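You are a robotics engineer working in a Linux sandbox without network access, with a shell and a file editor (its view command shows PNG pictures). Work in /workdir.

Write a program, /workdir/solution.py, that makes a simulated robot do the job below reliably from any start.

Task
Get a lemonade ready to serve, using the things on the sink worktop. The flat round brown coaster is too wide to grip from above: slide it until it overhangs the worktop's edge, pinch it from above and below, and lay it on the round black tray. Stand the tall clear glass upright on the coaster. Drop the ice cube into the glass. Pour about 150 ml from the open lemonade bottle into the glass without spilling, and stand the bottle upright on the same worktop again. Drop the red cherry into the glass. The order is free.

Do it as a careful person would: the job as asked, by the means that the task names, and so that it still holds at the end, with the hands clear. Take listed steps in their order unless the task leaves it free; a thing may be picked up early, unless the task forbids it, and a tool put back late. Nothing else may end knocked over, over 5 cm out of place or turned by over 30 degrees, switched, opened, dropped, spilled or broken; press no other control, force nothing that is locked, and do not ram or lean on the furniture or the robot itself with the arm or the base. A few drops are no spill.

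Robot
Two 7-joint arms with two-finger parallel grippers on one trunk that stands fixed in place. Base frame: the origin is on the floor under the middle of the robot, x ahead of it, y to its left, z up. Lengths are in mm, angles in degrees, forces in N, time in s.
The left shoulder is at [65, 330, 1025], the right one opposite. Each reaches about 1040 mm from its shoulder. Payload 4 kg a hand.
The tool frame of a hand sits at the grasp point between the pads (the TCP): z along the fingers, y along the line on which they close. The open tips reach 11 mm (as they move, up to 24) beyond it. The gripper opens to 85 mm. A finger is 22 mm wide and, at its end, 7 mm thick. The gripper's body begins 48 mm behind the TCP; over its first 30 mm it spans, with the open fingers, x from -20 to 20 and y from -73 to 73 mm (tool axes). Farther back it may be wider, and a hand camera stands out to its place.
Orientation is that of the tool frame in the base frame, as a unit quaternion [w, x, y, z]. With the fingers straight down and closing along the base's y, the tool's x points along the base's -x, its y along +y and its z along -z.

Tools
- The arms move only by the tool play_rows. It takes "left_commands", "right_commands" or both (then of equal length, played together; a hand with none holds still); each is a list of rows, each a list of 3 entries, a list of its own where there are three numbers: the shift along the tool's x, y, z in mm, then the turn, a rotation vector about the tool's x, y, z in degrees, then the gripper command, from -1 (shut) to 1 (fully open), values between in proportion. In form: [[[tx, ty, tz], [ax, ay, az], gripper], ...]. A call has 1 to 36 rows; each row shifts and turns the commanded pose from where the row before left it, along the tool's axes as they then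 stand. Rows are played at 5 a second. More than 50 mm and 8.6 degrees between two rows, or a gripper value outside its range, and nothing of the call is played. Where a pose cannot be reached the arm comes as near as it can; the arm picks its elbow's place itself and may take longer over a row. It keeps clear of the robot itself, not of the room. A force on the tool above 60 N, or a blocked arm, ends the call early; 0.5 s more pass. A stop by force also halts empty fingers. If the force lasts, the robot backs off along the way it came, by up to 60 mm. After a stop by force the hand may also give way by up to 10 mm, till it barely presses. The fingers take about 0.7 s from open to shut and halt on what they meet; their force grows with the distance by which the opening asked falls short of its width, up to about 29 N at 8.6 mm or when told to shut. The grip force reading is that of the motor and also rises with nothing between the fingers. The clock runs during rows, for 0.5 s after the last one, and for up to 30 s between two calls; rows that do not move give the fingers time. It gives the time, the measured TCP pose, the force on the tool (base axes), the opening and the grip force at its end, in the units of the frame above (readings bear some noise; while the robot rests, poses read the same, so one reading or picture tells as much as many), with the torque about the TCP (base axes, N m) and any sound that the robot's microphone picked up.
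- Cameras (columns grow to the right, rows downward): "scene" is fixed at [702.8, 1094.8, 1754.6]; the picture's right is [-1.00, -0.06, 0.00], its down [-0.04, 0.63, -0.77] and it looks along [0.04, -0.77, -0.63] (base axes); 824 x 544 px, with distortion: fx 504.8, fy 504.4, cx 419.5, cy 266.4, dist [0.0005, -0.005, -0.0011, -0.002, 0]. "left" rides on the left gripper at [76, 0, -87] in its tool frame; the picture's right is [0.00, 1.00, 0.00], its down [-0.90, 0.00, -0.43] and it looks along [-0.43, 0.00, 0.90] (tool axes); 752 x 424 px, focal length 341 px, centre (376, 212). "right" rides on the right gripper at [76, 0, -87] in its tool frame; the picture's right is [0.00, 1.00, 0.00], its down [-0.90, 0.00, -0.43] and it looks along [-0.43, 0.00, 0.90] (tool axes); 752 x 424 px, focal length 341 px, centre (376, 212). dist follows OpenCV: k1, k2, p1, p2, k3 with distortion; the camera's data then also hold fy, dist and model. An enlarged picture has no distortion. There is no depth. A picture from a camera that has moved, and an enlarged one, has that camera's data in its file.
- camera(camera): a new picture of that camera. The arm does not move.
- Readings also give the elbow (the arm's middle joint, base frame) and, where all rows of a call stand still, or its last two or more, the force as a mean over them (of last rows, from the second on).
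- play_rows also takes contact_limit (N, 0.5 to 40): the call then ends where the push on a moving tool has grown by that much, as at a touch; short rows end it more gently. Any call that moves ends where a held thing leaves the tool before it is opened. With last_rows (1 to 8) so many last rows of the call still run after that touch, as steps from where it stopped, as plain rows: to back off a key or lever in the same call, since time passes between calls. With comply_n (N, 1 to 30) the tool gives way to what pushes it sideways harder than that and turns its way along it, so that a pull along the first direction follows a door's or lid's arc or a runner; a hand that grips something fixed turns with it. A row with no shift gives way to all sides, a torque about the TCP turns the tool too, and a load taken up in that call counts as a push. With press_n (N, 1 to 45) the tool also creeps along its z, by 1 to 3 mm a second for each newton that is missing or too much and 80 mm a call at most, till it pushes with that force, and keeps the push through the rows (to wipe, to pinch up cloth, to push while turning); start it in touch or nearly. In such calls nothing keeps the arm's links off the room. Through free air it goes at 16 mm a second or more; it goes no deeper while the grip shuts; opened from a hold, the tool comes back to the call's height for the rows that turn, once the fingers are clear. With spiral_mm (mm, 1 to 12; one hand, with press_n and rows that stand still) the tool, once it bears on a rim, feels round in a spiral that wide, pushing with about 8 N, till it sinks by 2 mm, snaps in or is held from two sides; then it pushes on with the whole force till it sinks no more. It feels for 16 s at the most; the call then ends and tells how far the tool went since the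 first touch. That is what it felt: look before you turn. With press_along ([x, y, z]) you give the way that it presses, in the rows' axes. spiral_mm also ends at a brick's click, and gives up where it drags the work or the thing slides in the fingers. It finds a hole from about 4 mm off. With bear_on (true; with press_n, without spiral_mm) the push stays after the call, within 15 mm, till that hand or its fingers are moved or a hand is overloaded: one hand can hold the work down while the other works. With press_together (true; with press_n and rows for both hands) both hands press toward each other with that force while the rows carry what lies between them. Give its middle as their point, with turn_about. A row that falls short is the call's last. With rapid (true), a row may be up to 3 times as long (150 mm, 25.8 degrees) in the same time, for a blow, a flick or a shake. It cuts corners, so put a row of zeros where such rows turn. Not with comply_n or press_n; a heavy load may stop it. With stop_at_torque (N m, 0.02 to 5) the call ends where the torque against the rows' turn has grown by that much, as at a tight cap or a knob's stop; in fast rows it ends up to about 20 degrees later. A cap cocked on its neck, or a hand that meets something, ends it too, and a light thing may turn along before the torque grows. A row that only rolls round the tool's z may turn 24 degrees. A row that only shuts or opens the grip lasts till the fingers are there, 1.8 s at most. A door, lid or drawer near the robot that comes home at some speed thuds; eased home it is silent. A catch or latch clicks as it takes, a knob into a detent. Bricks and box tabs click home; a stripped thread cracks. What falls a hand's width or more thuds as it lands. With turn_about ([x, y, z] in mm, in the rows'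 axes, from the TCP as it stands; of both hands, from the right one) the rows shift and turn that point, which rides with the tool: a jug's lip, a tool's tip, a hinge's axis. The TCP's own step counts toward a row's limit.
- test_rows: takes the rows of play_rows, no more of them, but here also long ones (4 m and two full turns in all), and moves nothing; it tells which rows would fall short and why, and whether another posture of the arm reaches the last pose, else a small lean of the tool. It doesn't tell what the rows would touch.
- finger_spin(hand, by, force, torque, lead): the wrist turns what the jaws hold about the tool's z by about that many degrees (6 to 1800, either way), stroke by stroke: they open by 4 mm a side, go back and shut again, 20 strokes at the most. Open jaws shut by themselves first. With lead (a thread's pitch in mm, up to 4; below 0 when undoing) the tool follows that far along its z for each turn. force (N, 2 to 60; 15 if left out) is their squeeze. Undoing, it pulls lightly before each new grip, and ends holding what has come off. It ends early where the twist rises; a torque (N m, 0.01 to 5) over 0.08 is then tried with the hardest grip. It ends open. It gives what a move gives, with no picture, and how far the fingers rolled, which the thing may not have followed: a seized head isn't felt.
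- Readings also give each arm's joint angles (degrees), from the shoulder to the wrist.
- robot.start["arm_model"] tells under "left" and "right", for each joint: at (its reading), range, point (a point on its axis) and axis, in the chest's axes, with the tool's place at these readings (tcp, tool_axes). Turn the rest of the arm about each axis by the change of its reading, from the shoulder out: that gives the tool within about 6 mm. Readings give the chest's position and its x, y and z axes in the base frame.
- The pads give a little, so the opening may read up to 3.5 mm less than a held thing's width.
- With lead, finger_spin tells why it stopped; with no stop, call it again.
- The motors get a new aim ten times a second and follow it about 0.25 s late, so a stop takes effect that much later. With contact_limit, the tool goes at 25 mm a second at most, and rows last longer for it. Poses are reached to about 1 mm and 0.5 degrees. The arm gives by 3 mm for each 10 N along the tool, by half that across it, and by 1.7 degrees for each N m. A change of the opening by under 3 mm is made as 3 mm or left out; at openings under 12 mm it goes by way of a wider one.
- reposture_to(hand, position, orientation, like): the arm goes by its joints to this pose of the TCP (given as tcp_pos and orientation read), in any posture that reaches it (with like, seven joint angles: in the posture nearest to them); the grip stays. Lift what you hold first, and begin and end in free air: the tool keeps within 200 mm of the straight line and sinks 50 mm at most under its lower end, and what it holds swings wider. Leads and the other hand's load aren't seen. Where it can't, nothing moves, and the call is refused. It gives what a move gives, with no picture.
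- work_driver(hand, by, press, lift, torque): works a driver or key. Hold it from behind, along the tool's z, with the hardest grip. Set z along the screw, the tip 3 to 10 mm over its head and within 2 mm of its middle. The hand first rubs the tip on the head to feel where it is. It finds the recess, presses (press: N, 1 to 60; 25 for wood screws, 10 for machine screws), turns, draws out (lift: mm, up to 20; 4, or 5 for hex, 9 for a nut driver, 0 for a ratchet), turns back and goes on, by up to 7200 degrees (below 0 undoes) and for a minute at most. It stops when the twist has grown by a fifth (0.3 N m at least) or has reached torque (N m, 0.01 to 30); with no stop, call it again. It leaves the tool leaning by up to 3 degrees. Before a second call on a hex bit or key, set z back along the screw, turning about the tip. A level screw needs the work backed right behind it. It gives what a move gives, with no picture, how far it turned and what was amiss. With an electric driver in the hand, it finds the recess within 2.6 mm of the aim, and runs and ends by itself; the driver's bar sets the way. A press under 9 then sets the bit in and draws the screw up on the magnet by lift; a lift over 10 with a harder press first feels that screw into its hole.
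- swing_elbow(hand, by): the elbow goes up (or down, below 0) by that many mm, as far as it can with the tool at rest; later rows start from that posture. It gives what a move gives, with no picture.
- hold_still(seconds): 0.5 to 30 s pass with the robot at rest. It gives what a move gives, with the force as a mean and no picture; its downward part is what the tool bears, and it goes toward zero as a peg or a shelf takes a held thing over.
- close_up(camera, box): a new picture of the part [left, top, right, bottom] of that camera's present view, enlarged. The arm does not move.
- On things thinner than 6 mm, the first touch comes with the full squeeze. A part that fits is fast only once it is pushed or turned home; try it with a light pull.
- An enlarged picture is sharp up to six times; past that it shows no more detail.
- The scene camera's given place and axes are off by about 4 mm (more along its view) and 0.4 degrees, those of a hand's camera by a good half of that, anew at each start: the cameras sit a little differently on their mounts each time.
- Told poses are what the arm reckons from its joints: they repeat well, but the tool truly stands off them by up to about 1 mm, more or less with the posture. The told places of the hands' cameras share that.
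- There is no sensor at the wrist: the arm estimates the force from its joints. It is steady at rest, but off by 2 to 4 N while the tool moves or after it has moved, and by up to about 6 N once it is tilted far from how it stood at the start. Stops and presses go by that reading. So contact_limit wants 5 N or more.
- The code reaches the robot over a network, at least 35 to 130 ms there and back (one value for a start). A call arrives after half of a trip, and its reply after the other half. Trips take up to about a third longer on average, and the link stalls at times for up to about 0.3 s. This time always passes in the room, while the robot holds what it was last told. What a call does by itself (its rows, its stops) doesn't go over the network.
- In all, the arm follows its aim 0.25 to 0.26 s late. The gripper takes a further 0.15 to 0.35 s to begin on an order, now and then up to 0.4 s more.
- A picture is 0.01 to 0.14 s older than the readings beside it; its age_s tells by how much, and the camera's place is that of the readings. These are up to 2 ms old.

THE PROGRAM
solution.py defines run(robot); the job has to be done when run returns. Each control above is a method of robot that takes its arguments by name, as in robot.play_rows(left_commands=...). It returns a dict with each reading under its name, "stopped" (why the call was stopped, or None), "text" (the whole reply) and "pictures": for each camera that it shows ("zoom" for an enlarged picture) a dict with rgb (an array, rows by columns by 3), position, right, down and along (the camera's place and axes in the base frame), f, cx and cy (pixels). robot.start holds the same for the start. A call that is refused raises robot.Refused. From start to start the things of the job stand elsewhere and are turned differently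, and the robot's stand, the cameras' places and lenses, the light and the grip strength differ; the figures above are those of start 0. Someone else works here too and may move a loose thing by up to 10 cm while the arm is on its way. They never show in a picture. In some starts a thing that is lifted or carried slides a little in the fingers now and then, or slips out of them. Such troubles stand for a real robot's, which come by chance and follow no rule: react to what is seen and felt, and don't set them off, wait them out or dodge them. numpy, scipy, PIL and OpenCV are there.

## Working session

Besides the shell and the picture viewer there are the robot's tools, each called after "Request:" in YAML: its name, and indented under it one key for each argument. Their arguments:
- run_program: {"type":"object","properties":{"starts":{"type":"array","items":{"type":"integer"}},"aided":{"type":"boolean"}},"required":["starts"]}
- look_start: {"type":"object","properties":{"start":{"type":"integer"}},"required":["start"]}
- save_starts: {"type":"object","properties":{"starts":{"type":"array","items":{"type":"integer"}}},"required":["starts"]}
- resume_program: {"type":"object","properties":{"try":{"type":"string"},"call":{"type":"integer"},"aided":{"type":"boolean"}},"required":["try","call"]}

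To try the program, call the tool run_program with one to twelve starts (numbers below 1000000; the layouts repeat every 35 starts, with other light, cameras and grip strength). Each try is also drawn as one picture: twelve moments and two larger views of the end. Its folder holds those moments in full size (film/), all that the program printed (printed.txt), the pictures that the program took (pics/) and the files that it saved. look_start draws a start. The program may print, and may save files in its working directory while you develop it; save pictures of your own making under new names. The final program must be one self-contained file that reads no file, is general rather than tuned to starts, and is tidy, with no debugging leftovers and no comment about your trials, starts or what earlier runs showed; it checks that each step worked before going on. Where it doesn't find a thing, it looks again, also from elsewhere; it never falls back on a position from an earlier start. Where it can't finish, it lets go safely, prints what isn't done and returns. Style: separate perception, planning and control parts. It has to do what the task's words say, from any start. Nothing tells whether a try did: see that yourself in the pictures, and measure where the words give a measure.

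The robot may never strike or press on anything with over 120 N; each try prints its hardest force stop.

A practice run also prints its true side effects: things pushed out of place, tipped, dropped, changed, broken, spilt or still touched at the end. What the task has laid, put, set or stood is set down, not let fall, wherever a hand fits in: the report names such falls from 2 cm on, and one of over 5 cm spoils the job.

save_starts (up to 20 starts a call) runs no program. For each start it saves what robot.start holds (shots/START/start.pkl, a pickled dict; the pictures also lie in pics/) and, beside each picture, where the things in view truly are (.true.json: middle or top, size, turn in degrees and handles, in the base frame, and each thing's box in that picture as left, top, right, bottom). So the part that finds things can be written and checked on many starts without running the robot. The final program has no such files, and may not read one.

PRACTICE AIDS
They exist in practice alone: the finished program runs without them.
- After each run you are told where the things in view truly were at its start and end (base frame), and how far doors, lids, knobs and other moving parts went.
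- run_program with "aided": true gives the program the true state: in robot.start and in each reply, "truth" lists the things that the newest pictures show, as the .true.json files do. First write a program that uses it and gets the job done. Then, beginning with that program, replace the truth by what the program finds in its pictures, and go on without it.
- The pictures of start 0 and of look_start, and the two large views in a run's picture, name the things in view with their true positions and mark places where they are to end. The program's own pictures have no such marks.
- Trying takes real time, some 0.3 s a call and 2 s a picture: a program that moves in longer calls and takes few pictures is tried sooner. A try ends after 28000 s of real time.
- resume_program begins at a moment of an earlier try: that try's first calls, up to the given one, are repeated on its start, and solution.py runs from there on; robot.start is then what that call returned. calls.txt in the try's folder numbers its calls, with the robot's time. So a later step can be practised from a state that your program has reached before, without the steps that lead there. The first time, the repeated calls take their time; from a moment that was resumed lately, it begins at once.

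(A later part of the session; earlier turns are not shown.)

```bash
cd /workdir && cat src/34_moves.py src/36_planner.py
```

```text
def sighting(target, R, below, distance):
    """The pose with axes R whose camera has the target at this distance, so many degrees under the fingers' line."""
    ray = np.array([-np.sin(np.radians(below)), 0.0, np.cos(np.radians(below))])
    return holding(EYE + distance * ray, target, R)


def lowest_corner(opening, pitch):
    """In the tool frame: the middle of the fingertips' lower edge, for a hand that is pitched down."""
    return np.array([-11.0 if pitch < 90 else 0.0, 0.0, fingertip(opening)])


def station(side, arm):
    """A plan that has an idle hand out of the other arm's way."""
    outward = 55.0 if side == "left" else -55.0
    pose = Pose(arm.shoulder + heading(outward) * 400 + UP * 245, aim(outward, 70))
    return Plan(side, (pose,), (arm.postures_for([pose])[0],), legs=(Leg([pose]),))


@dataclass
class Tilt:
    """Poses of the hand that tip the bottle about its lip over the glass."""
    hold: Hold
    glass: np.ndarray
    azimuth: float     # where the hand points
    sense: float       # +1 tips the bottle's mouth to the hand's right

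    ANGLES = (0, 30, 45, 60, 75, 90, 110)
    SHORT = (100, 40, 10, 8, 8, 8, 8)          # of the lip, before the middle of the glass
    ABOVE = (125, 95, 66, 36, 24, 20, 20)      # of the lip, over the rim

    @property
    def flow(self):
        return heading(self.azimuth - 90 * self.sense)

    def lip(self, angle):
        short, above = np.interp(angle, self.ANGLES, self.SHORT), np.interp(angle, self.ANGLES, self.ABOVE)
        return self.glass - self.flow * short + UP * (GLASS_HEIGHT + above)

    def pose(self, angle):
        lip = UP * BOTTLE_HEIGHT + heading(self.hold.azimuth - 90 * self.sense) * (MOUTH_RADIUS - 2)
        R = turn(heading(self.azimuth), self.sense * angle) @ self.hold.level(self.azimuth)
        return holding(self.hold.point(lip), self.lip(angle), R)

    def poses(self, begin, end):
        between = [angle for angle in self.ANGLES if min(begin, end) < angle < max(begin, end)]
        return [self.pose(angle) for angle in sorted(between, reverse=end < begin) + [end]]


class Moves:
    """The ways in which each thing can be handled. A stage yields the legs that might follow a plan."""

    OBLIQUE_VIEWS = ((40, 12), (50, 4), (90, 38), (82, 44))   # pitch and sight line: steel glares from above
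    FORK_OPENING, PINCH_OPENING, LAY_OPENING = 55.0, 50.0, 26.0
    RESTS_INSIDE = 15.0    # of the coaster's middle, behind the worktop's edge
    LIFT = 55.0

    def __init__(self, arms, world):
        self.arms, self.world = arms, world

    def azimuths(self, side, place, widest, step):
        """Directions in which a hand may point at a place, with their turn from the arm's own."""
        outward = azimuth_of(place - self.arms[side].shoulder)
        return [(outward + swing, abs(swing)) for swing in np.arange(-widest, widest + 1, step)]

    def reach_cost(self, side, place):
        return apart(place, self.arms[side].shoulder) / 400

    # ---- a free hand ----

    def views(self, target, azimuth, elevation, distance):
        """Poses from which the camera sees a target, as nearly as they may in this direction."""
        def stage(plan):
            for swing, nearer, below in itertools.product(range(-45, 46, 15), (1.0, 0.85, 1.2), (14, 2)):
                pose = sighting(target, aim(azimuth + swing, elevation - below), below, distance * nearer)
                yield Leg([pose], abs(swing) / 15 + abs(1 - nearer) * 6 + (below < 10) * 0.5
                          + self.reach_cost(plan.side, target))
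        return stage

    @staticmethod
    def transits(goal):
        """Ways to a pose: straight, or up, across and down."""
        def stage(plan):
            now = plan.poses[-1]
            yield Leg([goal])
            for height in (1130.0, 1210.0, 1290.0):
                over = [pose.at_height(max(height, pose.p[2])) for pose in (now, goal)]
                yield Leg(over + [goal], height / 2000)
                yield Leg([over[0], Pose(over[1].p, now.R), over[1], goal], 0.2 + height / 2000)
        return stage

    def heights(self, pose):
        """Poses in free air near this one, at which the arm can change its posture."""
        def stage(plan):
            inward = unit(vec(self.arms[plan.side].shoulder - pose.p, 0.0))
            for pull, height in itertools.product((0, 80, 160, 240, -80), (1270.0, 1210.0)):
                high = pose.moved(inward * pull).at_height(max(height, pose.p[2]))
                deep = max(0.0, self.world.worktop.coordinates(high.p)[0] - 150)
                yield Leg([high], abs(pull) / 200 + deep / 100 + (1270 - height) / 60)
        return stage

    # ---- the coaster ----

    def forks(self, slant):
        """Two fingertips are stood behind the coaster, to draw it to the edge at this slant."""
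        place, azimuth = self.world.places["coaster"], self.world.worktop.azimuth + slant
        seated = np.sqrt(COASTER_RADIUS ** 2 - (self.FORK_OPENING / 2) ** 2)

        def stage(plan):
            for pitch in (75, 88, 60, 50):
                start = holding(lowest_corner(self.FORK_OPENING, pitch),
                                place + heading(azimuth) * (seated + 20) + UP * 1.5, aim(azimuth, pitch))
                touching = start.moved(-heading(azimuth) * (20 - 4.5 / np.tan(np.radians(pitch))))
                poses = [start.moved(-heading(azimuth) * back + UP * rise)
                         for back, rise in ((130, 130), (70, 60), (0, 25), (0, 0))]
                yield Leg(poses, abs(pitch - 75) / 30 + abs(slant) / 30 + self.reach_cost(plan.side, place),
                          self.FORK_OPENING, ("coaster",), takes=Hold.of("coaster", place, touching))
        return stage

    def draws(self, plan):
        now, worktop = plan.poses[-1], self.world.worktop
        pull = -heading(plan.hold.azimuth)
        inside = worktop.coordinates(now.place(plan.hold.foot))[0]
        end = now.moved(pull * (inside - self.RESTS_INSIDE) / (-pull @ heading(worktop.azimuth)))
        from_corner = worktop.coordinates(end.place(plan.hold.foot))[1] - worktop.right_end
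        if from_corner > 28:
            yield Leg([end], max(0.0, 75 - from_corner) / 30, self.FORK_OPENING, carries=plan.hold)

    def leaves(self, plan):
        ahead = heading(plan.hold.azimuth)
        clear = plan.poses[-1].moved(ahead * 8)
        yield Leg([clear, clear.moved(UP * 30), clear.moved(UP * 110 - ahead * 50)], 0.0, self.FORK_OPENING,
                  ("coaster",))

    def pinches(self, plan):
        """A level hand takes the overhang by its faces, with the lower finger clear of the worktop."""
        place, worktop = self.world.places["coaster"], self.world.worktop
        inside = worktop.coordinates(place)[0]
        for slant, roll in itertools.product(range(-50, 51, 10), (90, -90)):
            a = np.radians(slant)
            short = max(24.0, (inside + 5 + 11 * abs(np.sin(a))) / np.cos(a))
            if short < COASTER_RADIUS - 10:
                azimuth = worktop.azimuth + slant
                pinch = holding(UP * fingertip(0), place + UP * COASTER_THICKNESS / 2 - heading(azimuth) * short,
                                aim(azimuth, 0, roll))
                before = pinch.backed(45)
                yield Leg([before.moved(UP * 120), before, pinch], short / 12 + self.reach_cost(plan.side, place),
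                          self.PINCH_OPENING, ("coaster",), takes=Hold.of("coaster", place, pinch), looks=1)

    def lays(self, plan):
        """The coaster comes down on the tray with its far edge first."""
        hold, now, goal = plan.hold, plan.poses[-1], self.world.places["tray"] + UP * TRAY_FLOOR
        far_edge = hold.point(heading(hold.azimuth) * COASTER_RADIUS)
        for (azimuth, swing), lift in itertools.product(self.azimuths(plan.side, goal, 60, 15), (80, 200)):
            R = turn(heading(azimuth + 90), 40) @ hold.level(azimuth)
            down = holding(far_edge, goal + heading(azimuth) * COASTER_RADIUS + UP * 3, R)
            yield Leg([now.moved(UP * lift), down.moved(UP * (lift - 15)), down], swing / 60 + lift / 400,
                      COASTER_THICKNESS, carries=hold)

    def lowerings(self, plan):
        """The open lower finger takes the coaster's near edge down to the tray and slips out."""
        now = plan.poses[-1]
        ahead = unit(vec(now.R[:, 2], 0.0))
        far_edge = now.place(plan.hold.point(heading(plan.hold.azimuth) * COASTER_RADIUS))
        under = np.array([0.0, -np.sign(now.R[2, 1]) * (self.LAY_OPENING / 2 + 7), fingertip(self.LAY_OPENING)])
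        low = holding(under, vec(far_edge - ahead * 90, self.world.places["tray"][2] + TRAY_FLOOR + 2), now.R)
        out = low.moved(-ahead * 20)
        yield Leg([low, out, out.moved(-ahead * 40 + UP * 110)], 0.0, self.LAY_OPENING, ("coaster",))

    # ---- glass and bottle ----

    def side_grasps(self, name):
        place = self.world.places[name]
        styles, rise = {"glass": (((10, 100), (25, 115), (40, 125)), 0),
                        "bottle": (((0, 100), (12, 100), (20, 100)), 65)}[name]

        def stage(plan):
            for (azimuth, swing), (pitch, height) in itertools.product(self.azimuths(plan.side, place, 75, 15), styles):
                grasp = Pose(place + UP * height, aim(azimuth, pitch))
                poses = [grasp.backed(150).moved(UP * rise), grasp.backed(85).moved(UP * rise), grasp]
                yield Leg(poses, swing / 60 + pitch / 30 + self.reach_cost(plan.side, place),
                          ignore=(name,), takes=Hold.of(name, place, grasp))
        return stage

    def detours(self, side, start, end):
        """Ways between two poses, with a cost for each: straight, or by a point nearer to the robot."""
        yield [start, end], 0.0
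        shoulder = self.arms[side].shoulder
        for share, pull in itertools.product((0.15, 0.5), (100, 190)):
            between = start.toward(end, [share])[0]
            yield [start, between.moved(unit(vec(shoulder - between.p, 0.0)) * pull), end], 0.2 + pull / 400

    def lifted(self, plan):
        """The pose above the plan's last one in which the load's foot is at carrying height or more."""
        now = plan.poses[-1]
        return now.moved(UP * max(0.0, self.world.worktop.height + self.LIFT - now.place(plan.hold.foot)[2]))

    def carries(self, goal):
        """The thing stays upright and is stood at the goal."""
        def stage(plan):
            hold, start = plan.hold, self.lifted(plan)
            for azimuth, swing in self.azimuths(plan.side, goal, 60, 20):
                down = holding(hold.foot, goal, hold.level(azimuth))
                over = holding(hold.foot, vec(goal, self.world.worktop.height + self.LIFT), down.R)
                for way, cost in self.detours(plan.side, start, over):
                    yield Leg(way + [down], cost + swing / 60, 2 * GLASS_RADIUS, ("coaster",), hold)
        return stage

    @staticmethod
    def releases(plan):
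        clear = plan.poses[-1].backed(85)
        rise = 65 if plan.hold.name == "bottle" else 10
        yield Leg([clear, clear.backed(45).moved(UP * rise)], ignore=(plan.hold.name,))

    def pour_starts(self, plan):
        """The bottle is brought beside the glass."""
        glass, start = self.world.places["glass"], self.lifted(plan)
        own_side = 1.0 if plan.side == "left" else -1.0
        for (azimuth, swing), sense in itertools.product(self.azimuths(plan.side, glass, 45, 15), (1.0, -1.0)):
            tilt = Tilt(plan.hold, glass, azimuth, sense)
            for way, cost in self.detours(plan.side, start, tilt.pose(0)):
                yield Leg(way, cost + swing / 60 + (sense != own_side) * 2, 2 * BOTTLE_RADIUS,
                          carries=plan.hold, tilt=tilt)

    @staticmethod
    def pours(plan):
        tilt = plan.legs[-1].tilt
        yield Leg(tilt.poses(0, tilt.ANGLES[-1]), 0.0, 2 * BOTTLE_RADIUS, carries=plan.hold, tilt=tilt)

    def watches(self, tilt):
        """The other hand looks into the glass from the side, across the stream."""
        target = tilt.glass + UP * 75

        def stage(plan):
            for slant, distance in itertools.product(range(20, 161, 10), (290, 340, 400)):
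                azimuth = tilt.azimuth + tilt.sense * slant
                pose = holding(EYE, target - heading(azimuth) * distance + UP * 145, aim(azimuth, 0))
                yield Leg([pose], abs(slant - 50) / 30 + distance / 100)
        return stage

    # ---- ice and cherry ----

    def top_grasps(self, name):
        place, width = self.world.places[name], 2 * CHERRY_RADIUS if name == "cherry" else ICE_SIDE
        middle = place + UP * SHAPES[name][0][1] / 2

        def stage(plan):
            outward = azimuth_of(place - self.arms[plan.side].shoulder)
            azimuths = [(azimuth, swing / 90) for azimuth, swing in self.azimuths(plan.side, place, 120, 20)]
            if name == "ice":
                azimuths = [(self.world.ice_yaw + quarter + off,
                             abs(off) / 12 + abs(wrap(self.world.ice_yaw + quarter + off - outward)) / 90)
                            for quarter in range(0, 360, 90) for off in (0, -12, 12)]
            for (azimuth, cost), (pitch, below) in itertools.product(azimuths, self.OBLIQUE_VIEWS):
                R = aim(azimuth, pitch)
                tip = lowest_corner(width, pitch)
                ahead = max(0.0, 11 * np.cos(np.radians(pitch)) - 4) * (pitch < 60)
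                grasp = holding(tip, place + heading(azimuth) * ahead + UP * 2.5, R)
                poses = [sighting(middle, R, below, 260), sighting(middle, R, below, 190), grasp.backed(45), grasp]
                for opening, tight in ((width + 36, 0.0), (width + 20, 0.7)):
                    yield Leg(poses, cost + tight + abs(pitch - 50) / 80 + self.reach_cost(plan.side, place),
                              opening, (name,), takes=Hold.of(name, place, grasp))
        return stage

    def drops(self, plan):
        """The thing is brought low to the glass, then over its mouth."""
        hold, start, glass = plan.hold, self.lifted(plan), self.world.places["glass"]
        middle = hold.point(UP * SHAPES[hold.name][0][1] / 2)
        taken = np.degrees(np.arcsin(-hold.upright[2, 2]))
        for (azimuth, swing), pitch in itertools.product(self.azimuths(plan.side, glass, 60, 20), (30, 40, 50, 65)):
            over = holding(middle, glass + UP * (GLASS_HEIGHT + 24), aim(azimuth, pitch))
            before = over.moved(-heading(azimuth) * 75 + UP * 15)
            cost = swing / 60 + abs(pitch - taken) / 60
            for way, more in ([start, before], 0.0), ([start, start.at_height(before.p[2] + 80), before], 0.5):
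                yield Leg(way + [over], cost + more, 45.0, carries=hold)

    # ---- free places ----

    def free_places(self, name, near):
        """Places on the worktop where a thing would stand well apart from the others, nearest first."""
        worktop = self.world.worktop
        places = np.array([worktop.at(inward, leftward) for inward in range(80, 420, 40)
                           for leftward in range(-600, 600, 40)])
        room = np.minimum(self.world.gap_to_things(places, (name,)), worktop.margin(places) + 30)
        room = np.minimum(room, gap_to_cylinder(places, self.world.places["tray"], TRAY_RADIUS, TRAY_RIM) + 30)
        return sorted(places[room > 100], key=lambda place: apart(place, near))


class Planner:
    """Chooses the hand and the poses for a step. Each method gives its plans best first."""

    def __init__(self, arms, world, bystanders):
        self.arms, self.world, self.bystanders = arms, world, bystanders
        self.moves, self.judge = Moves(arms, world), Judge(arms, world, bystanders)

    def supposing(self, name, place):
        return Planner(self.arms, self.world.with_place(name, place), self.bystanders)

    def by_either_hand(self, *stages, sides=SIDES):
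        return sorted((plan for side in sides for plan in self.judge.search(Plan(side), *stages)),
                      key=lambda plan: plan.cost)

    def onward(self, state, *stages):
        """Plans that go on from where a hand is now."""
        return self.judge.search(state, *stages)

    # ---- the steps ----

    def push(self):
        """Draw the coaster to a place on the edge at which it can be pinched."""
        plans, moves = [], self.moves
        for slant in sorted(range(-60, 61, 12), key=abs):
            pushes = self.by_either_hand(moves.forks(slant), moves.draws, moves.leaves)
            if pushes:
                spot = pushes[0].legs[1].poses[-1].place(pushes[0].hold.foot)
                pinches = self.supposing("coaster", spot).pinch()
                plans += [replace(push, cost=push.cost + pinches[0].cost) for push in pushes if pinches]
            if plans and min(plan.cost for plan in plans) < 8.5 + abs(slant) / 12:
                break
        return sorted(plans, key=lambda plan: plan.cost)

    def pinch(self):
        return self.by_either_hand(self.moves.pinches, self.moves.lays, self.moves.lowerings)

    def shift(self, name, goal):
        return self.by_either_hand(self.moves.side_grasps(name), self.moves.carries(goal), self.moves.releases)

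    def drop(self, name):
        return self.by_either_hand(self.moves.top_grasps(name), self.moves.drops)

    def pour(self):
        return self.by_either_hand(self.moves.side_grasps("bottle"), self.moves.pour_starts, self.moves.pours)

    def make_room(self, plan_step):
        """Plans that stand the glass or the bottle aside, if that frees the way for a step."""
        for name in ("glass", "bottle"):
            if name not in self.world.places or self.world.rests_on(name, "tray", TRAY_RADIUS):
                continue
            if plan_step(self.supposing(name, None)):
                for place in self.moves.free_places(name, self.world.places[name])[:12]:
                    plans = self.shift(name, place)
                    if plans and plan_step(self.supposing(name, place)):
                        return plans
        return []

    # ---- getting there ----

    def escape(self, state, opening):
        """The short way out for a hand that stands too close to something; none if it stands free."""
        now = state.poses[-1]
        if self.judge.clearance(now, opening) > Judge.MARGIN + 4:
            return []
        ways = [[now, now.backed(back), now.backed(back).moved(UP * rise)]
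                for back, rise in ((0, 110), (40, 90), (90, 60), (90, 0))]
        _, costs = self.judge.follow(state.side, ways, np.tile(state.postures[-1], (len(ways), 1)))
        room = [np.mean([min(self.judge.clearance(pose, opening), 20.0) for pose in sweep(way, 15.0, 5.0)])
                for way in ways]
        return ways[np.argmax(room - np.minimum(costs, 100.0))][1:]

    def fits(self, plan, arrivals):
        """Of the ways that arrive at the plan's first pose, those that leave the arm able to go on with it."""
        if not arrivals:
            return []
        postures = np.array([plan.postures[0]] + [way.postures[-1] for way in arrivals])
        _, costs = self.judge.follow(plan.side, [plan.poses[:1] + plan.poses] * len(postures), postures)
        return [way for way, cost in zip(arrivals, costs[1:]) if cost < costs[0] + 0.8]

    def direct_way(self, state, plan):
        """Poses that lead to the plan's first pose without a change of posture, or None."""
        ways = self.fits(plan, self.onward(state, self.moves.transits(plan.poses[0])))
        return ways[0].poses[1:] if ways and ways[0].cost < 3.0 else None

    def way_with_swing(self, state, plan):
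        """A way up into free air, and one that leads from there, in a new posture, down to the plan."""
        ups = self.onward(state, self.moves.heights(state.poses[-1]))
        downs = self.judge.search(Plan(plan.side), self.moves.heights(plan.poses[0]),
                                  self.moves.transits(plan.poses[0]))
        pairs = sorted(itertools.product(ups, self.fits(plan, downs)), key=lambda pair: pair[0].cost + pair[1].cost)
        return next(((up, down) for up, down in pairs
                     if self.judge.swing_is_clear(plan.side, up.postures[-1], down.postures[0])), None)
```

```bash
cd /workdir && cat src/40_control.py src/50_job.py src/52_look.py src/54_steps.py src/56_pour.py dev/aid.py
```

```text
# ======================================================================
# Control
# ======================================================================

FAST, STEADY, SLOW, CREEP = (45.0, 8.0), (24.0, 4.5), (12.0, 3.0), (2.5, 1.0)   # mm and degrees a row
ROWS_A_CALL = 36
HELD_WIDTHS = {"coaster": (3, 10), "glass": (56, 68), "bottle": (52, 70), "ice": (21, 30), "cherry": (12, 25)}


class Trouble(Exception):
    """A step did not go as planned."""


class Link:
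    """The calls to the robot, and its latest readings."""

    def __init__(self, robot):
        self.robot, self.readings = robot, robot.start

    def call(self, tool, **arguments):
        try:
            reply = getattr(self.robot, tool)(**arguments)
        except self.robot.Refused as refusal:
            raise Trouble(f"{tool} was refused: {refusal}") from refusal
        if "left_tcp_pos" in reply:
            self.readings = reply
        return reply


class Hand:
    """One arm with its gripper and its camera."""

    def __init__(self, link, side):
        self.link, self.side = link, side
        self.opening, self.hold = OPEN, None
        first = link.readings["pictures"][side]
        self.lens = {**first, "position": self.pose.local(first["position"]),
                     **{axis: np.array(first[axis]) @ self.pose.R for axis in ("right", "down", "along")}}

    def reading(self, name):
        return self.link.readings[f"{self.side}_{name}"]

    @property
    def pose(self):
        w, x, y, z = self.reading("orientation")
        return Pose(np.array(self.reading("tcp_pos"), float), Rotation.from_quat([x, y, z, w]).as_matrix())

    @property
    def posture(self):
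        return np.array(self.reading("joint angles"), float)

    @property
    def width(self):
        return float(np.clip(self.reading("gripper_width"), 0.0, OPEN))

    @property
    def state(self):
        """The hand as it is now, as the beginning of a plan."""
        return Plan(self.side, (self.pose,), (self.posture,), self.hold)

    def has(self, name):
        low, high = HELD_WIDTHS[name]
        return low <= self.width <= high and self.reading("finger_force") > 5

    def rows(self, poses):
        """The rows that lead through these poses, the first of which is where the hand stands."""
        return [[a.local(b.p).tolist(), rotation_vector(a.R.T @ b.R).tolist(), 2 * self.opening / OPEN - 1]
                for a, b in zip(poses, poses[1:])]

    def play(self, rows, **options):
        return self.link.call("play_rows", **{f"{self.side}_commands": rows}, **options)

    def can_follow(self, poses):
        reply = self.link.call("test_rows", **{f"{self.side}_commands": self.rows([self.pose, *poses])})
        return "fall short" not in reply["text"]

    def move(self, poses, pace=FAST):
        """Goes through the poses in straight lines, and makes sure of the arrival and of the load."""
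        passed = [self.pose]
        for pose in poses:
            if max(passed[-1].gap(pose)) > 0.7:
                passed += sweep([passed[-1], pose], *pace)
        rows = self.rows(passed)[1:]
        for begin in range(0, len(rows), ROWS_A_CALL):
            stopped = self.play(rows[begin:begin + ROWS_A_CALL])["stopped"]
            if stopped or (self.hold and not self.has(self.hold.name)):
                raise Trouble(f"the {self.side} hand was stopped: {stopped or 'its load is gone'}")
        distance, angle = self.pose.gap(passed[-1])
        if distance > 8 or angle > 4:
            raise Trouble(f"the {self.side} hand fell short by {distance:.0f} mm and {angle:.0f} degrees")

    def feel(self, pose, force=7.0):
        """Creeps toward a pose until something is touched; tells whether something was."""
        rows = self.rows(sweep([self.pose, pose], *CREEP))
        for begin in range(0, len(rows), ROWS_A_CALL):
            if self.play(rows[begin:begin + ROWS_A_CALL], contact_limit=force)["stopped"]:
                return True
        return False

    def swing(self, pose, posture):
        x, y, z, w = Rotation.from_matrix(pose.R).as_quat().tolist()
        stopped = self.link.call("reposture_to", hand=self.side, position=pose.p.tolist(),
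                                 orientation=[w, x, y, z], like=posture.tolist())["stopped"]
        if stopped:
            raise Trouble(f"the {self.side} arm was stopped: {stopped}")

    def open_to(self, opening):
        self.opening, self.hold = float(opening), None
        return self.play(self.rows([self.pose] * 2))

    def take(self, hold):
        """Shuts the fingers and makes sure that the thing is between them."""
        wide = self.opening
        self.open_to(0.0)
        if not self.has(hold.name):
            width = self.width
            self.open_to(wide)
            raise Trouble(f"the fingers shut to {width:.0f} mm, which is not the {hold.name}")
        self.hold = hold

    def picture(self, around=None):
        """The camera's whole view, or the part of it around some points, enlarged."""
        pose = self.pose
        if around is None:
            data = self.link.call("camera", camera=self.side)["pictures"][self.side]
        else:
            box = Camera(self.lens).box_around(pose.local(around))
            data = self.link.call("close_up", camera=self.side, box=box)["pictures"]["zoom"]
        fingers = [finger_parts(self.width, side) for side in (1, -1)]
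        hidden = [np.vstack(pair) for parts in fingers for pair in zip(parts, parts[1:3])]
        hidden += [np.vstack([parts[2], parts[2] - UP * 25]) for parts in fingers]
        return Picture(data, [pose.place(part) for part in hidden])


# ======================================================================
# The job
# ======================================================================

class Changed(Trouble):
    """Something is not where the plan had it, so that a new plan is needed."""


class Crew:
    """Both hands, with what they know of the room: moves them about and keeps that knowledge fresh."""

    def __init__(self, robot):
        start = robot.start
        self.link = Link(robot)
        self.hands = {side: Hand(self.link, side) for side in SIDES}
        self.arms = {side: Arm(start["arm_model"][side], start["chest position"], start["chest axes"])
                     for side in SIDES}
        self.stations = {side: station(side, self.arms[side]) for side in SIDES}
        self.world = None

    def planner(self, **bystanders):
        """A planner that takes the idle arm to be at its station, unless postures are given for it."""
        return Planner(self.arms, self.world, {side: bystanders.get(side, self.stations[side].postures)
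                                               for side in SIDES})

    def present_planner(self):
        return self.planner(**{side: [hand.posture] for side, hand in self.hands.items()})

    def onward(self, hand, *stages):
        """The best plan that goes on from where the hand is, and that the robot can follow."""
        for plan in self.present_planner().onward(hand.state, *stages)[:6]:
            if hand.can_follow(plan.poses[1:]):
                return plan
        raise Trouble(f"the {hand.side} hand has no way to go on")

    # ---- moving a free hand ----

    def travel(self, plan, swing=False):
        """Brings a hand to the plan's first pose."""
        hand, planner = self.hands[plan.side], self.present_planner()
        hand.move(planner.escape(hand.state, hand.width), STEADY)
        hand.opening = plan.legs[0].opening
        way = None if swing else planner.direct_way(hand.state, plan)
        if way is None or not hand.can_follow([*way, *plan.poses[1:]]):
            found = planner.way_with_swing(hand.state, plan)
            if found is None:
                raise Trouble(f"the {hand.side} hand has no free way")
            up, down = found
            hand.move(up.poses[1:])
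            hand.swing(down.poses[0], down.postures[0])
            way = down.poses[1:]
        hand.move(way)

    def stand_by(self, side):
        hand, plan = self.hands[side], self.stations[side]
        if not hand.hold and hand.pose.gap(plan.poses[0])[0] > 20:
            self.travel(plan)

    def begin(self, plans, what):
        """Brings a hand to the beginning of the first plan that the robot can follow."""
        distinct = list({id(plan.legs[0]): plan for plan in reversed(plans)}.values())
        for plan in sorted(distinct, key=lambda plan: plan.cost)[:3]:
            self.stand_by(OTHER[plan.side])
            self.travel(plan)
            if self.hands[plan.side].can_follow(plan.poses):
                return plan
        raise Trouble(f"no way was found to {what}")

    # ---- looking ----

    def view(self, sides, target, azimuth, elevation, distance):
        """Brings a camera to see a target; gives its hand."""
        planner = self.present_planner()
        plans = planner.by_either_hand(planner.moves.views(target, azimuth, elevation, distance), sides=sides)
        if not plans:
            raise Trouble("no camera can be brought there")
        self.travel(plans[0])
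        return self.hands[plans[0].side]

    def survey(self):
        """Finds the worktop and everything on it."""
        self.world = first_sight(Picture(self.link.call("camera", camera="scene")["pictures"]["scene"]))
        worktop, pictures = self.world.worktop, []
        for side, leftward in (("left", 380), ("right", -380)):
            self.stand_by(OTHER[side])
            zone = worktop.at(230, leftward)
            for slant in (-30, 0, 30):
                hand = self.view([side], zone, worktop.azimuth + slant * np.sign(-leftward), 49, 540)
                pictures += [hand.picture(), hand.picture(zone + circle(240, 12) + UP * 50)]
        self.world = find_all(self.world, pictures)

    def look_for(self, name, hand):
        """Finds a thing again near its last place."""
        around = self.world.places[name] + body_points(name) * [1.6, 1.6, 1.15]
        self.world = find_again(self.world, name, [hand.picture(), hand.picture(around)])


class Job(Crew):
    """The steps of the job."""

    def __init__(self, robot):
        super().__init__(robot)
        self.poured = 0.0

    def holder(self, name):
        return next((hand for hand in self.hands.values() if hand.hold and hand.hold.name == name), None)

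    def plans_for(self, plan_step):
        """Plans for a step; the glass or the bottle is first stood aside if it is in the way."""
        plans = plan_step(self.planner())
        aside = [] if plans else self.planner().make_room(plan_step)
        if aside:
            hold, down = aside[0].hold, aside[0].legs[1].poses[-1]
            self.stand(self.take_upright(hold.name, aside), down.place(hold.foot))
            raise Changed(f"the {hold.name} was in the way")
        return plans

    def approach(self, name, plans):
        """Brings a hand near a thing, looking at it on the way; gives the hand and the rest of its leg."""
        plan, planned = self.begin(plans, f"take the {name}"), self.world
        hand, leg, shift = self.hands[plan.side], plan.legs[0], np.zeros(3)
        for pose in leg.poses[:leg.looks]:
            hand.move([pose.moved(shift)], STEADY)
            self.look_for(name, hand)
            shift = self.world.places[name] - planned.places[name]
            turned = abs(wrap(self.world.ice_yaw - planned.ice_yaw, 90)) if name == "ice" else 0.0
            room = self.present_planner().judge.hand_gap(hand.side, [p.moved(shift) for p in leg.poses], leg)
            if np.linalg.norm(shift) > 15 or turned > 10 or room < -3:
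                raise Changed(f"the {name} or something near it is not where it was")
        return hand, replace(leg, poses=[pose.moved(shift) for pose in leg.poses[leg.looks:]])

    # ---- the coaster ----

    def draw_coaster_to_edge(self):
        hand, leg = self.approach("coaster", self.plans_for(Planner.push))
        *down, start = leg.poses
        hand.move(down + [start.moved(UP * 8)], SLOW)
        touched = hand.feel(start.moved(-UP * 6), 6.0)
        rise = hand.pose.p[2] - start.p[2]
        if not touched or rise > 2.0:
            raise Trouble("the fingertips did not come down on the worktop")
        hand.move([start.moved(UP * (rise + 1.8))], CREEP)
        moves = self.planner().moves
        drawn = next(moves.draws(replace(hand.state, hold=leg.takes)), None)
        if drawn is None:
            raise Changed("the coaster would come too near the worktop's corner")
        hand.move(drawn.poses, SLOW)
        self.world = self.world.with_place("coaster", self.world.set_down("coaster", hand.pose.place(leg.takes.foot)))
        hand.move(next(moves.leaves(replace(hand.state, hold=leg.takes))).poses, STEADY)
        self.look_for("coaster", hand)

    def pinch_coaster(self):
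        plans = self.planner().pinch()
        if not plans:
            self.draw_coaster_to_edge()
            plans = self.planner().pinch()
        hand, leg = self.approach("coaster", plans)
        before, pinch = leg.poses
        hand.move([before, pinch.backed(16)], STEADY)
        if hand.feel(pinch):
            hand.move([hand.pose.backed(8)], SLOW)
        hand.take(Hold.of("coaster", self.world.places["coaster"], hand.pose))
        return hand

    def lay_coaster(self):
        hand = self.holder("coaster") or self.pinch_coaster()
        moves, tray = self.planner().moves, self.world.places["tray"]
        carry, lowering = self.onward(hand, moves.lays, moves.lowerings).legs
        hand.move(carry.poses[:-1], STEADY)
        self.look_for("tray", hand)
        if apart(tray, self.world.places["tray"]) > 8:
            raise Changed("the tray is not where it was")
        hand.move(carry.poses[-1:], SLOW)
        self.world = self.world.with_place("coaster", tray + UP * TRAY_FLOOR)
        hand.open_to(lowering.opening)
        hand.move(lowering.poses[:-1], (5.0, 1.0))
        hand.move(lowering.poses[-1:], STEADY)
        self.look_for("coaster", hand)

    # ---- glass and bottle ----

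    def take_upright(self, name, plans):
        hand, leg = self.approach(name, plans)
        hand.move(leg.poses, SLOW)
        hand.take(leg.takes)
        return hand

    def stand(self, hand, goal, base=None):
        """Stands the held thing at a place, or on a base that is looked at once more before."""
        name, moves = hand.hold.name, self.planner().moves
        carry, release = self.onward(hand, moves.carries(goal), moves.releases).legs
        hand.move(carry.poses[:-1], STEADY)
        shift = np.zeros(3)
        if base:
            self.look_for(base, hand)
            shift = vec(self.world.places[base] - goal, 0.0)
            if np.linalg.norm(shift) > 15:
                raise Changed(f"the {base} is not where it was")
        down = carry.poses[-1].moved(shift)
        hand.move([down.moved(UP * 25)], SLOW)
        if not hand.feel(down.moved(-UP * 12)):
            raise Trouble(f"the {name} met nothing to stand on")
        self.world = self.world.with_place(name, goal + shift)
        hand.open_to(OPEN)
        hand.move([pose.moved(hand.pose.p - carry.poses[-1].p) for pose in release.poses], STEADY)
        self.look_for(name, hand)

    def stand_glass(self):
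        goal = self.world.places["coaster"] + UP * COASTER_THICKNESS
        hand = self.holder("glass") or self.take_upright("glass", self.plans_for(lambda p: p.shift("glass", goal)))
        self.stand(hand, self.world.places["coaster"] + UP * COASTER_THICKNESS, "coaster")

    # ---- ice and cherry ----

    def take_small(self, name):
        hand, leg = self.approach(name, self.plans_for(lambda planner: planner.drop(name)))
        above, grasp = leg.poses
        hand.move([above], STEADY)
        if hand.feel(grasp):
            if hand.pose.gap(grasp)[0] > 6:
                raise Trouble(f"a finger came down on the {name}")
            hand.move([hand.pose.moved(UP * 3)], CREEP)
        hand.take(leg.takes)
        return hand

    def drop(self, name):
        hand = self.holder(name) or self.take_small(name)
        glass = self.world.places["glass"]
        *way, over = self.onward(hand, self.planner().moves.drops).legs[0].poses
        hand.move(way, STEADY)
        self.look_for("glass", hand)
        shift = self.world.places["glass"] - glass
        if np.linalg.norm(shift) > 15:
            raise Changed("the glass is not where it was")
        hand.move([over.moved(shift)], SLOW)
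        self.world = self.world.with_place(name, self.world.places["glass"] + UP * GLASS_FLOOR)
        hand.open_to(hand.width + 18)
        hand.move(way[-1:], STEADY)
        self.look_for(name, hand)

    # ---- the lemonade ----

    def post_watcher(self, plan):
        """Brings the other hand to where it sees the pour that is planned."""
        planner = self.planner(**{plan.side: plan.postures})
        plans = planner.by_either_hand(planner.moves.watches(plan.legs[-1].tilt), sides=[OTHER[plan.side]])
        if not plans:
            raise Trouble("the other hand has no place from which to watch the glass")
        self.travel(plans[0])
        return self.hands[plans[0].side]

    def pour(self):
        hand = self.holder("bottle") or self.take_upright("bottle", self.plans_for(Planner.pour))
        planner = self.planner()
        plans = planner.onward(hand.state, planner.moves.pour_starts, planner.moves.pours)
        if not plans:
            raise Trouble("the bottle cannot be tipped over the glass")
        watcher = self.post_watcher(plans[0])
        self.look_for("glass", watcher)
        moves = self.planner().moves
        carry, _ = self.onward(hand, moves.pour_starts, moves.pours).legs
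        hand.move(carry.poses, STEADY)
        self.run_pour(hand, watcher, carry.tilt)

    def stand_bottle(self):
        self.stand(self.holder("bottle"), self.world.places["bottle"])

    # ---- the whole job ----

    def steps(self):
        """What is to be done, how to tell that it is, and how to do it."""
        return [("lay the coaster on the tray", lambda: self.lies("coaster", "tray", 110), self.lay_coaster),
                ("stand the glass on the coaster", lambda: self.lies("glass", "coaster", 14), self.stand_glass),
                ("drop the ice into the glass", lambda: self.lies("ice", "glass", 27), lambda: self.drop("ice")),
                ("drop the cherry into the glass", lambda: self.lies("cherry", "glass", 27),
                 lambda: self.drop("cherry")),
                ("pour the lemonade", lambda: self.poured > 135, self.pour),
                ("stand the bottle on the worktop", lambda: not self.holder("bottle"), self.stand_bottle)]

    def lies(self, name, base, within):
        return not self.holder(name) and self.world.rests_on(name, base, within)

    def recover(self):
        for hand in self.hands.values():
            if hand.hold and not hand.has(hand.hold.name):
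                name = hand.hold.name
                hand.open_to(OPEN)
                self.look_for(name, hand)

    def work(self):
        self.survey()
        for what, is_done, do in self.steps():
            for _ in range(5):
                if is_done():
                    break
                try:
                    do()
                except Trouble as trouble:
                    print(f"While trying to {what}: {trouble}.")
                    self.recover()
            if not is_done():
                print("Not done:", what)
                return


# ---------------- dev tail: truth-based perception, logging, dataset ----------------
import pickle, time, traceback
NAMES={'tray':'round tray','coaster':'coaster','glass':'tall glass','ice':'ice cube','bottle':'lemonade bottle','cherry':'cocktail cherry','cap':'lid','spray':'spray bottle','soap':'washing-up liquid','top':'right sink unit worktop'}
TRUE={};LOG=[];T0=time.time();CUR={'tag':'survey'};JOB=[None]
def note_truth(reply):
    for t in reply.get('truth',[]):
        for k,v in NAMES.items():
            if t['name']==v:
                if k!='top' and k in TRUE and np.linalg.norm(np.array(t['centre'])-TRUE[k]['centre'])>2 and not (JOB[0] and JOB[0].holder(k)):
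                    print('      truth: %s %s -> %s tilt %s'%(k,TRUE[k]['centre'],t['centre'],t['tilt']))
                TRUE[k]=t
def true_foot(k):
    t=TRUE[k]; return vec(t['centre'],t['foot_top_z'][0] if k!='coaster' else t['centre'][2]-3)
_call=Link.call
def call(self,tool,**kw):
    t=time.time()
    try: r=_call(self,tool,**kw)
    except Trouble as e:
        print('   REFUSED',tool,e); raise
    note_truth(r); dt=time.time()-t
    if tool in('play_rows','reposture_to','hold_still'):
        side='left' if ('left_commands' in kw or kw.get('hand')=='left') else 'right';k=side+'_'
        rows=kw.get(k+'commands',[])
        extra=[l for l in r['text'].split('\n') if not l.startswith(('left_','right_','chest','clock','stops so far')) and 'joints allow' not in l]
        print(f"{time.time()-T0:5.0f}r {dt:4.1f} {r['clock']:6.1f} {side[0]} {tool[:4]}{len(rows):3d}",[round(x) for x in r[k+'tcp_pos']],'F',[round(x) for x in r[k+'wrist_force']],'w',r[k+'gripper_width'],round(r[k+'finger_force']),'q',[round(x) for x in r[k+'joint angles']],(r['stopped'] or '')[:110],str(extra or '')[:150])
    elif tool=='test_rows':
        if 'fall short' in r['text']: print('   test_rows:',r['text'][:300])
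    else:
        p=next(iter(r['pictures'].values()))
        LOG.append(dict(tag=CUR['tag'],tool=tool,camera=kw['camera'],position=np.array(p['position']),f=p['f'],cx=p['cx'],truth={k:dict(v) for k,v in TRUE.items()},shown=[t['name'] for t in r.get('truth',[])],
            hands={s:(h.pose.p,h.pose.R,h.width,h.hold.name if h.hold else None,h.posture) for s,h in JOB[0].hands.items()},real=dt))
        print(f"{time.time()-T0:5.0f}r {dt:4.1f}        pic {len(LOG)-1} {tool} {kw['camera']} {CUR['tag']}")
    return r
Link.call=call
def first_sight(picture):
    az=TRUE['top']['yaw']+90; tray=true_foot('tray'); w=Worktop(vec(tray,910)-heading(az)*242,az,-546,627)
    return World(w,{'tray':tray},[(w.at(320,v),340,240) for v in range(-600,601,200)])
def find_all(world,pictures):
    w=world.worktop
    return World(w,{k:true_foot(k) for k in SHAPES if k in TRUE},[(true_foot(k),r,h) for k,r,h in(('spray',60,270),('soap',50,225)) if k in TRUE],TRUE['ice']['yaw'])
def find_again(world,name,pictures):
    P=dict(world.places)
    for k in P:
        if not JOB[0].holder(k): P[k]=true_foot(k)
    return replace(world,places=P,ice_yaw=TRUE['ice']['yaw'])
_look=Crew.look_for
def look_for(self,name,hand):
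    CUR['tag']=traceback.extract_stack()[-2].name+':'+name; _look(self,name,hand)
Crew.look_for=look_for
def run_pour(self,hand,watcher,tilt):
    CUR['tag']='lip'
    hand.move(tilt.poses(0,45),STEADY); watcher.picture(); watcher.picture(tilt.lip(45)+corners((-40,40),(-40,40),(-70,30)))
    hand.move(tilt.poses(45,0),STEADY); self.poured=150
Job.run_pour=run_pour
def run(robot):
    note_truth(robot.start)
    JOB[0]=job=Job(robot)
    try: job.work()
    except Exception: traceback.print_exc(file=__import__('sys').stdout)
    pickle.dump(LOG,open('log.pkl','wb'))
```

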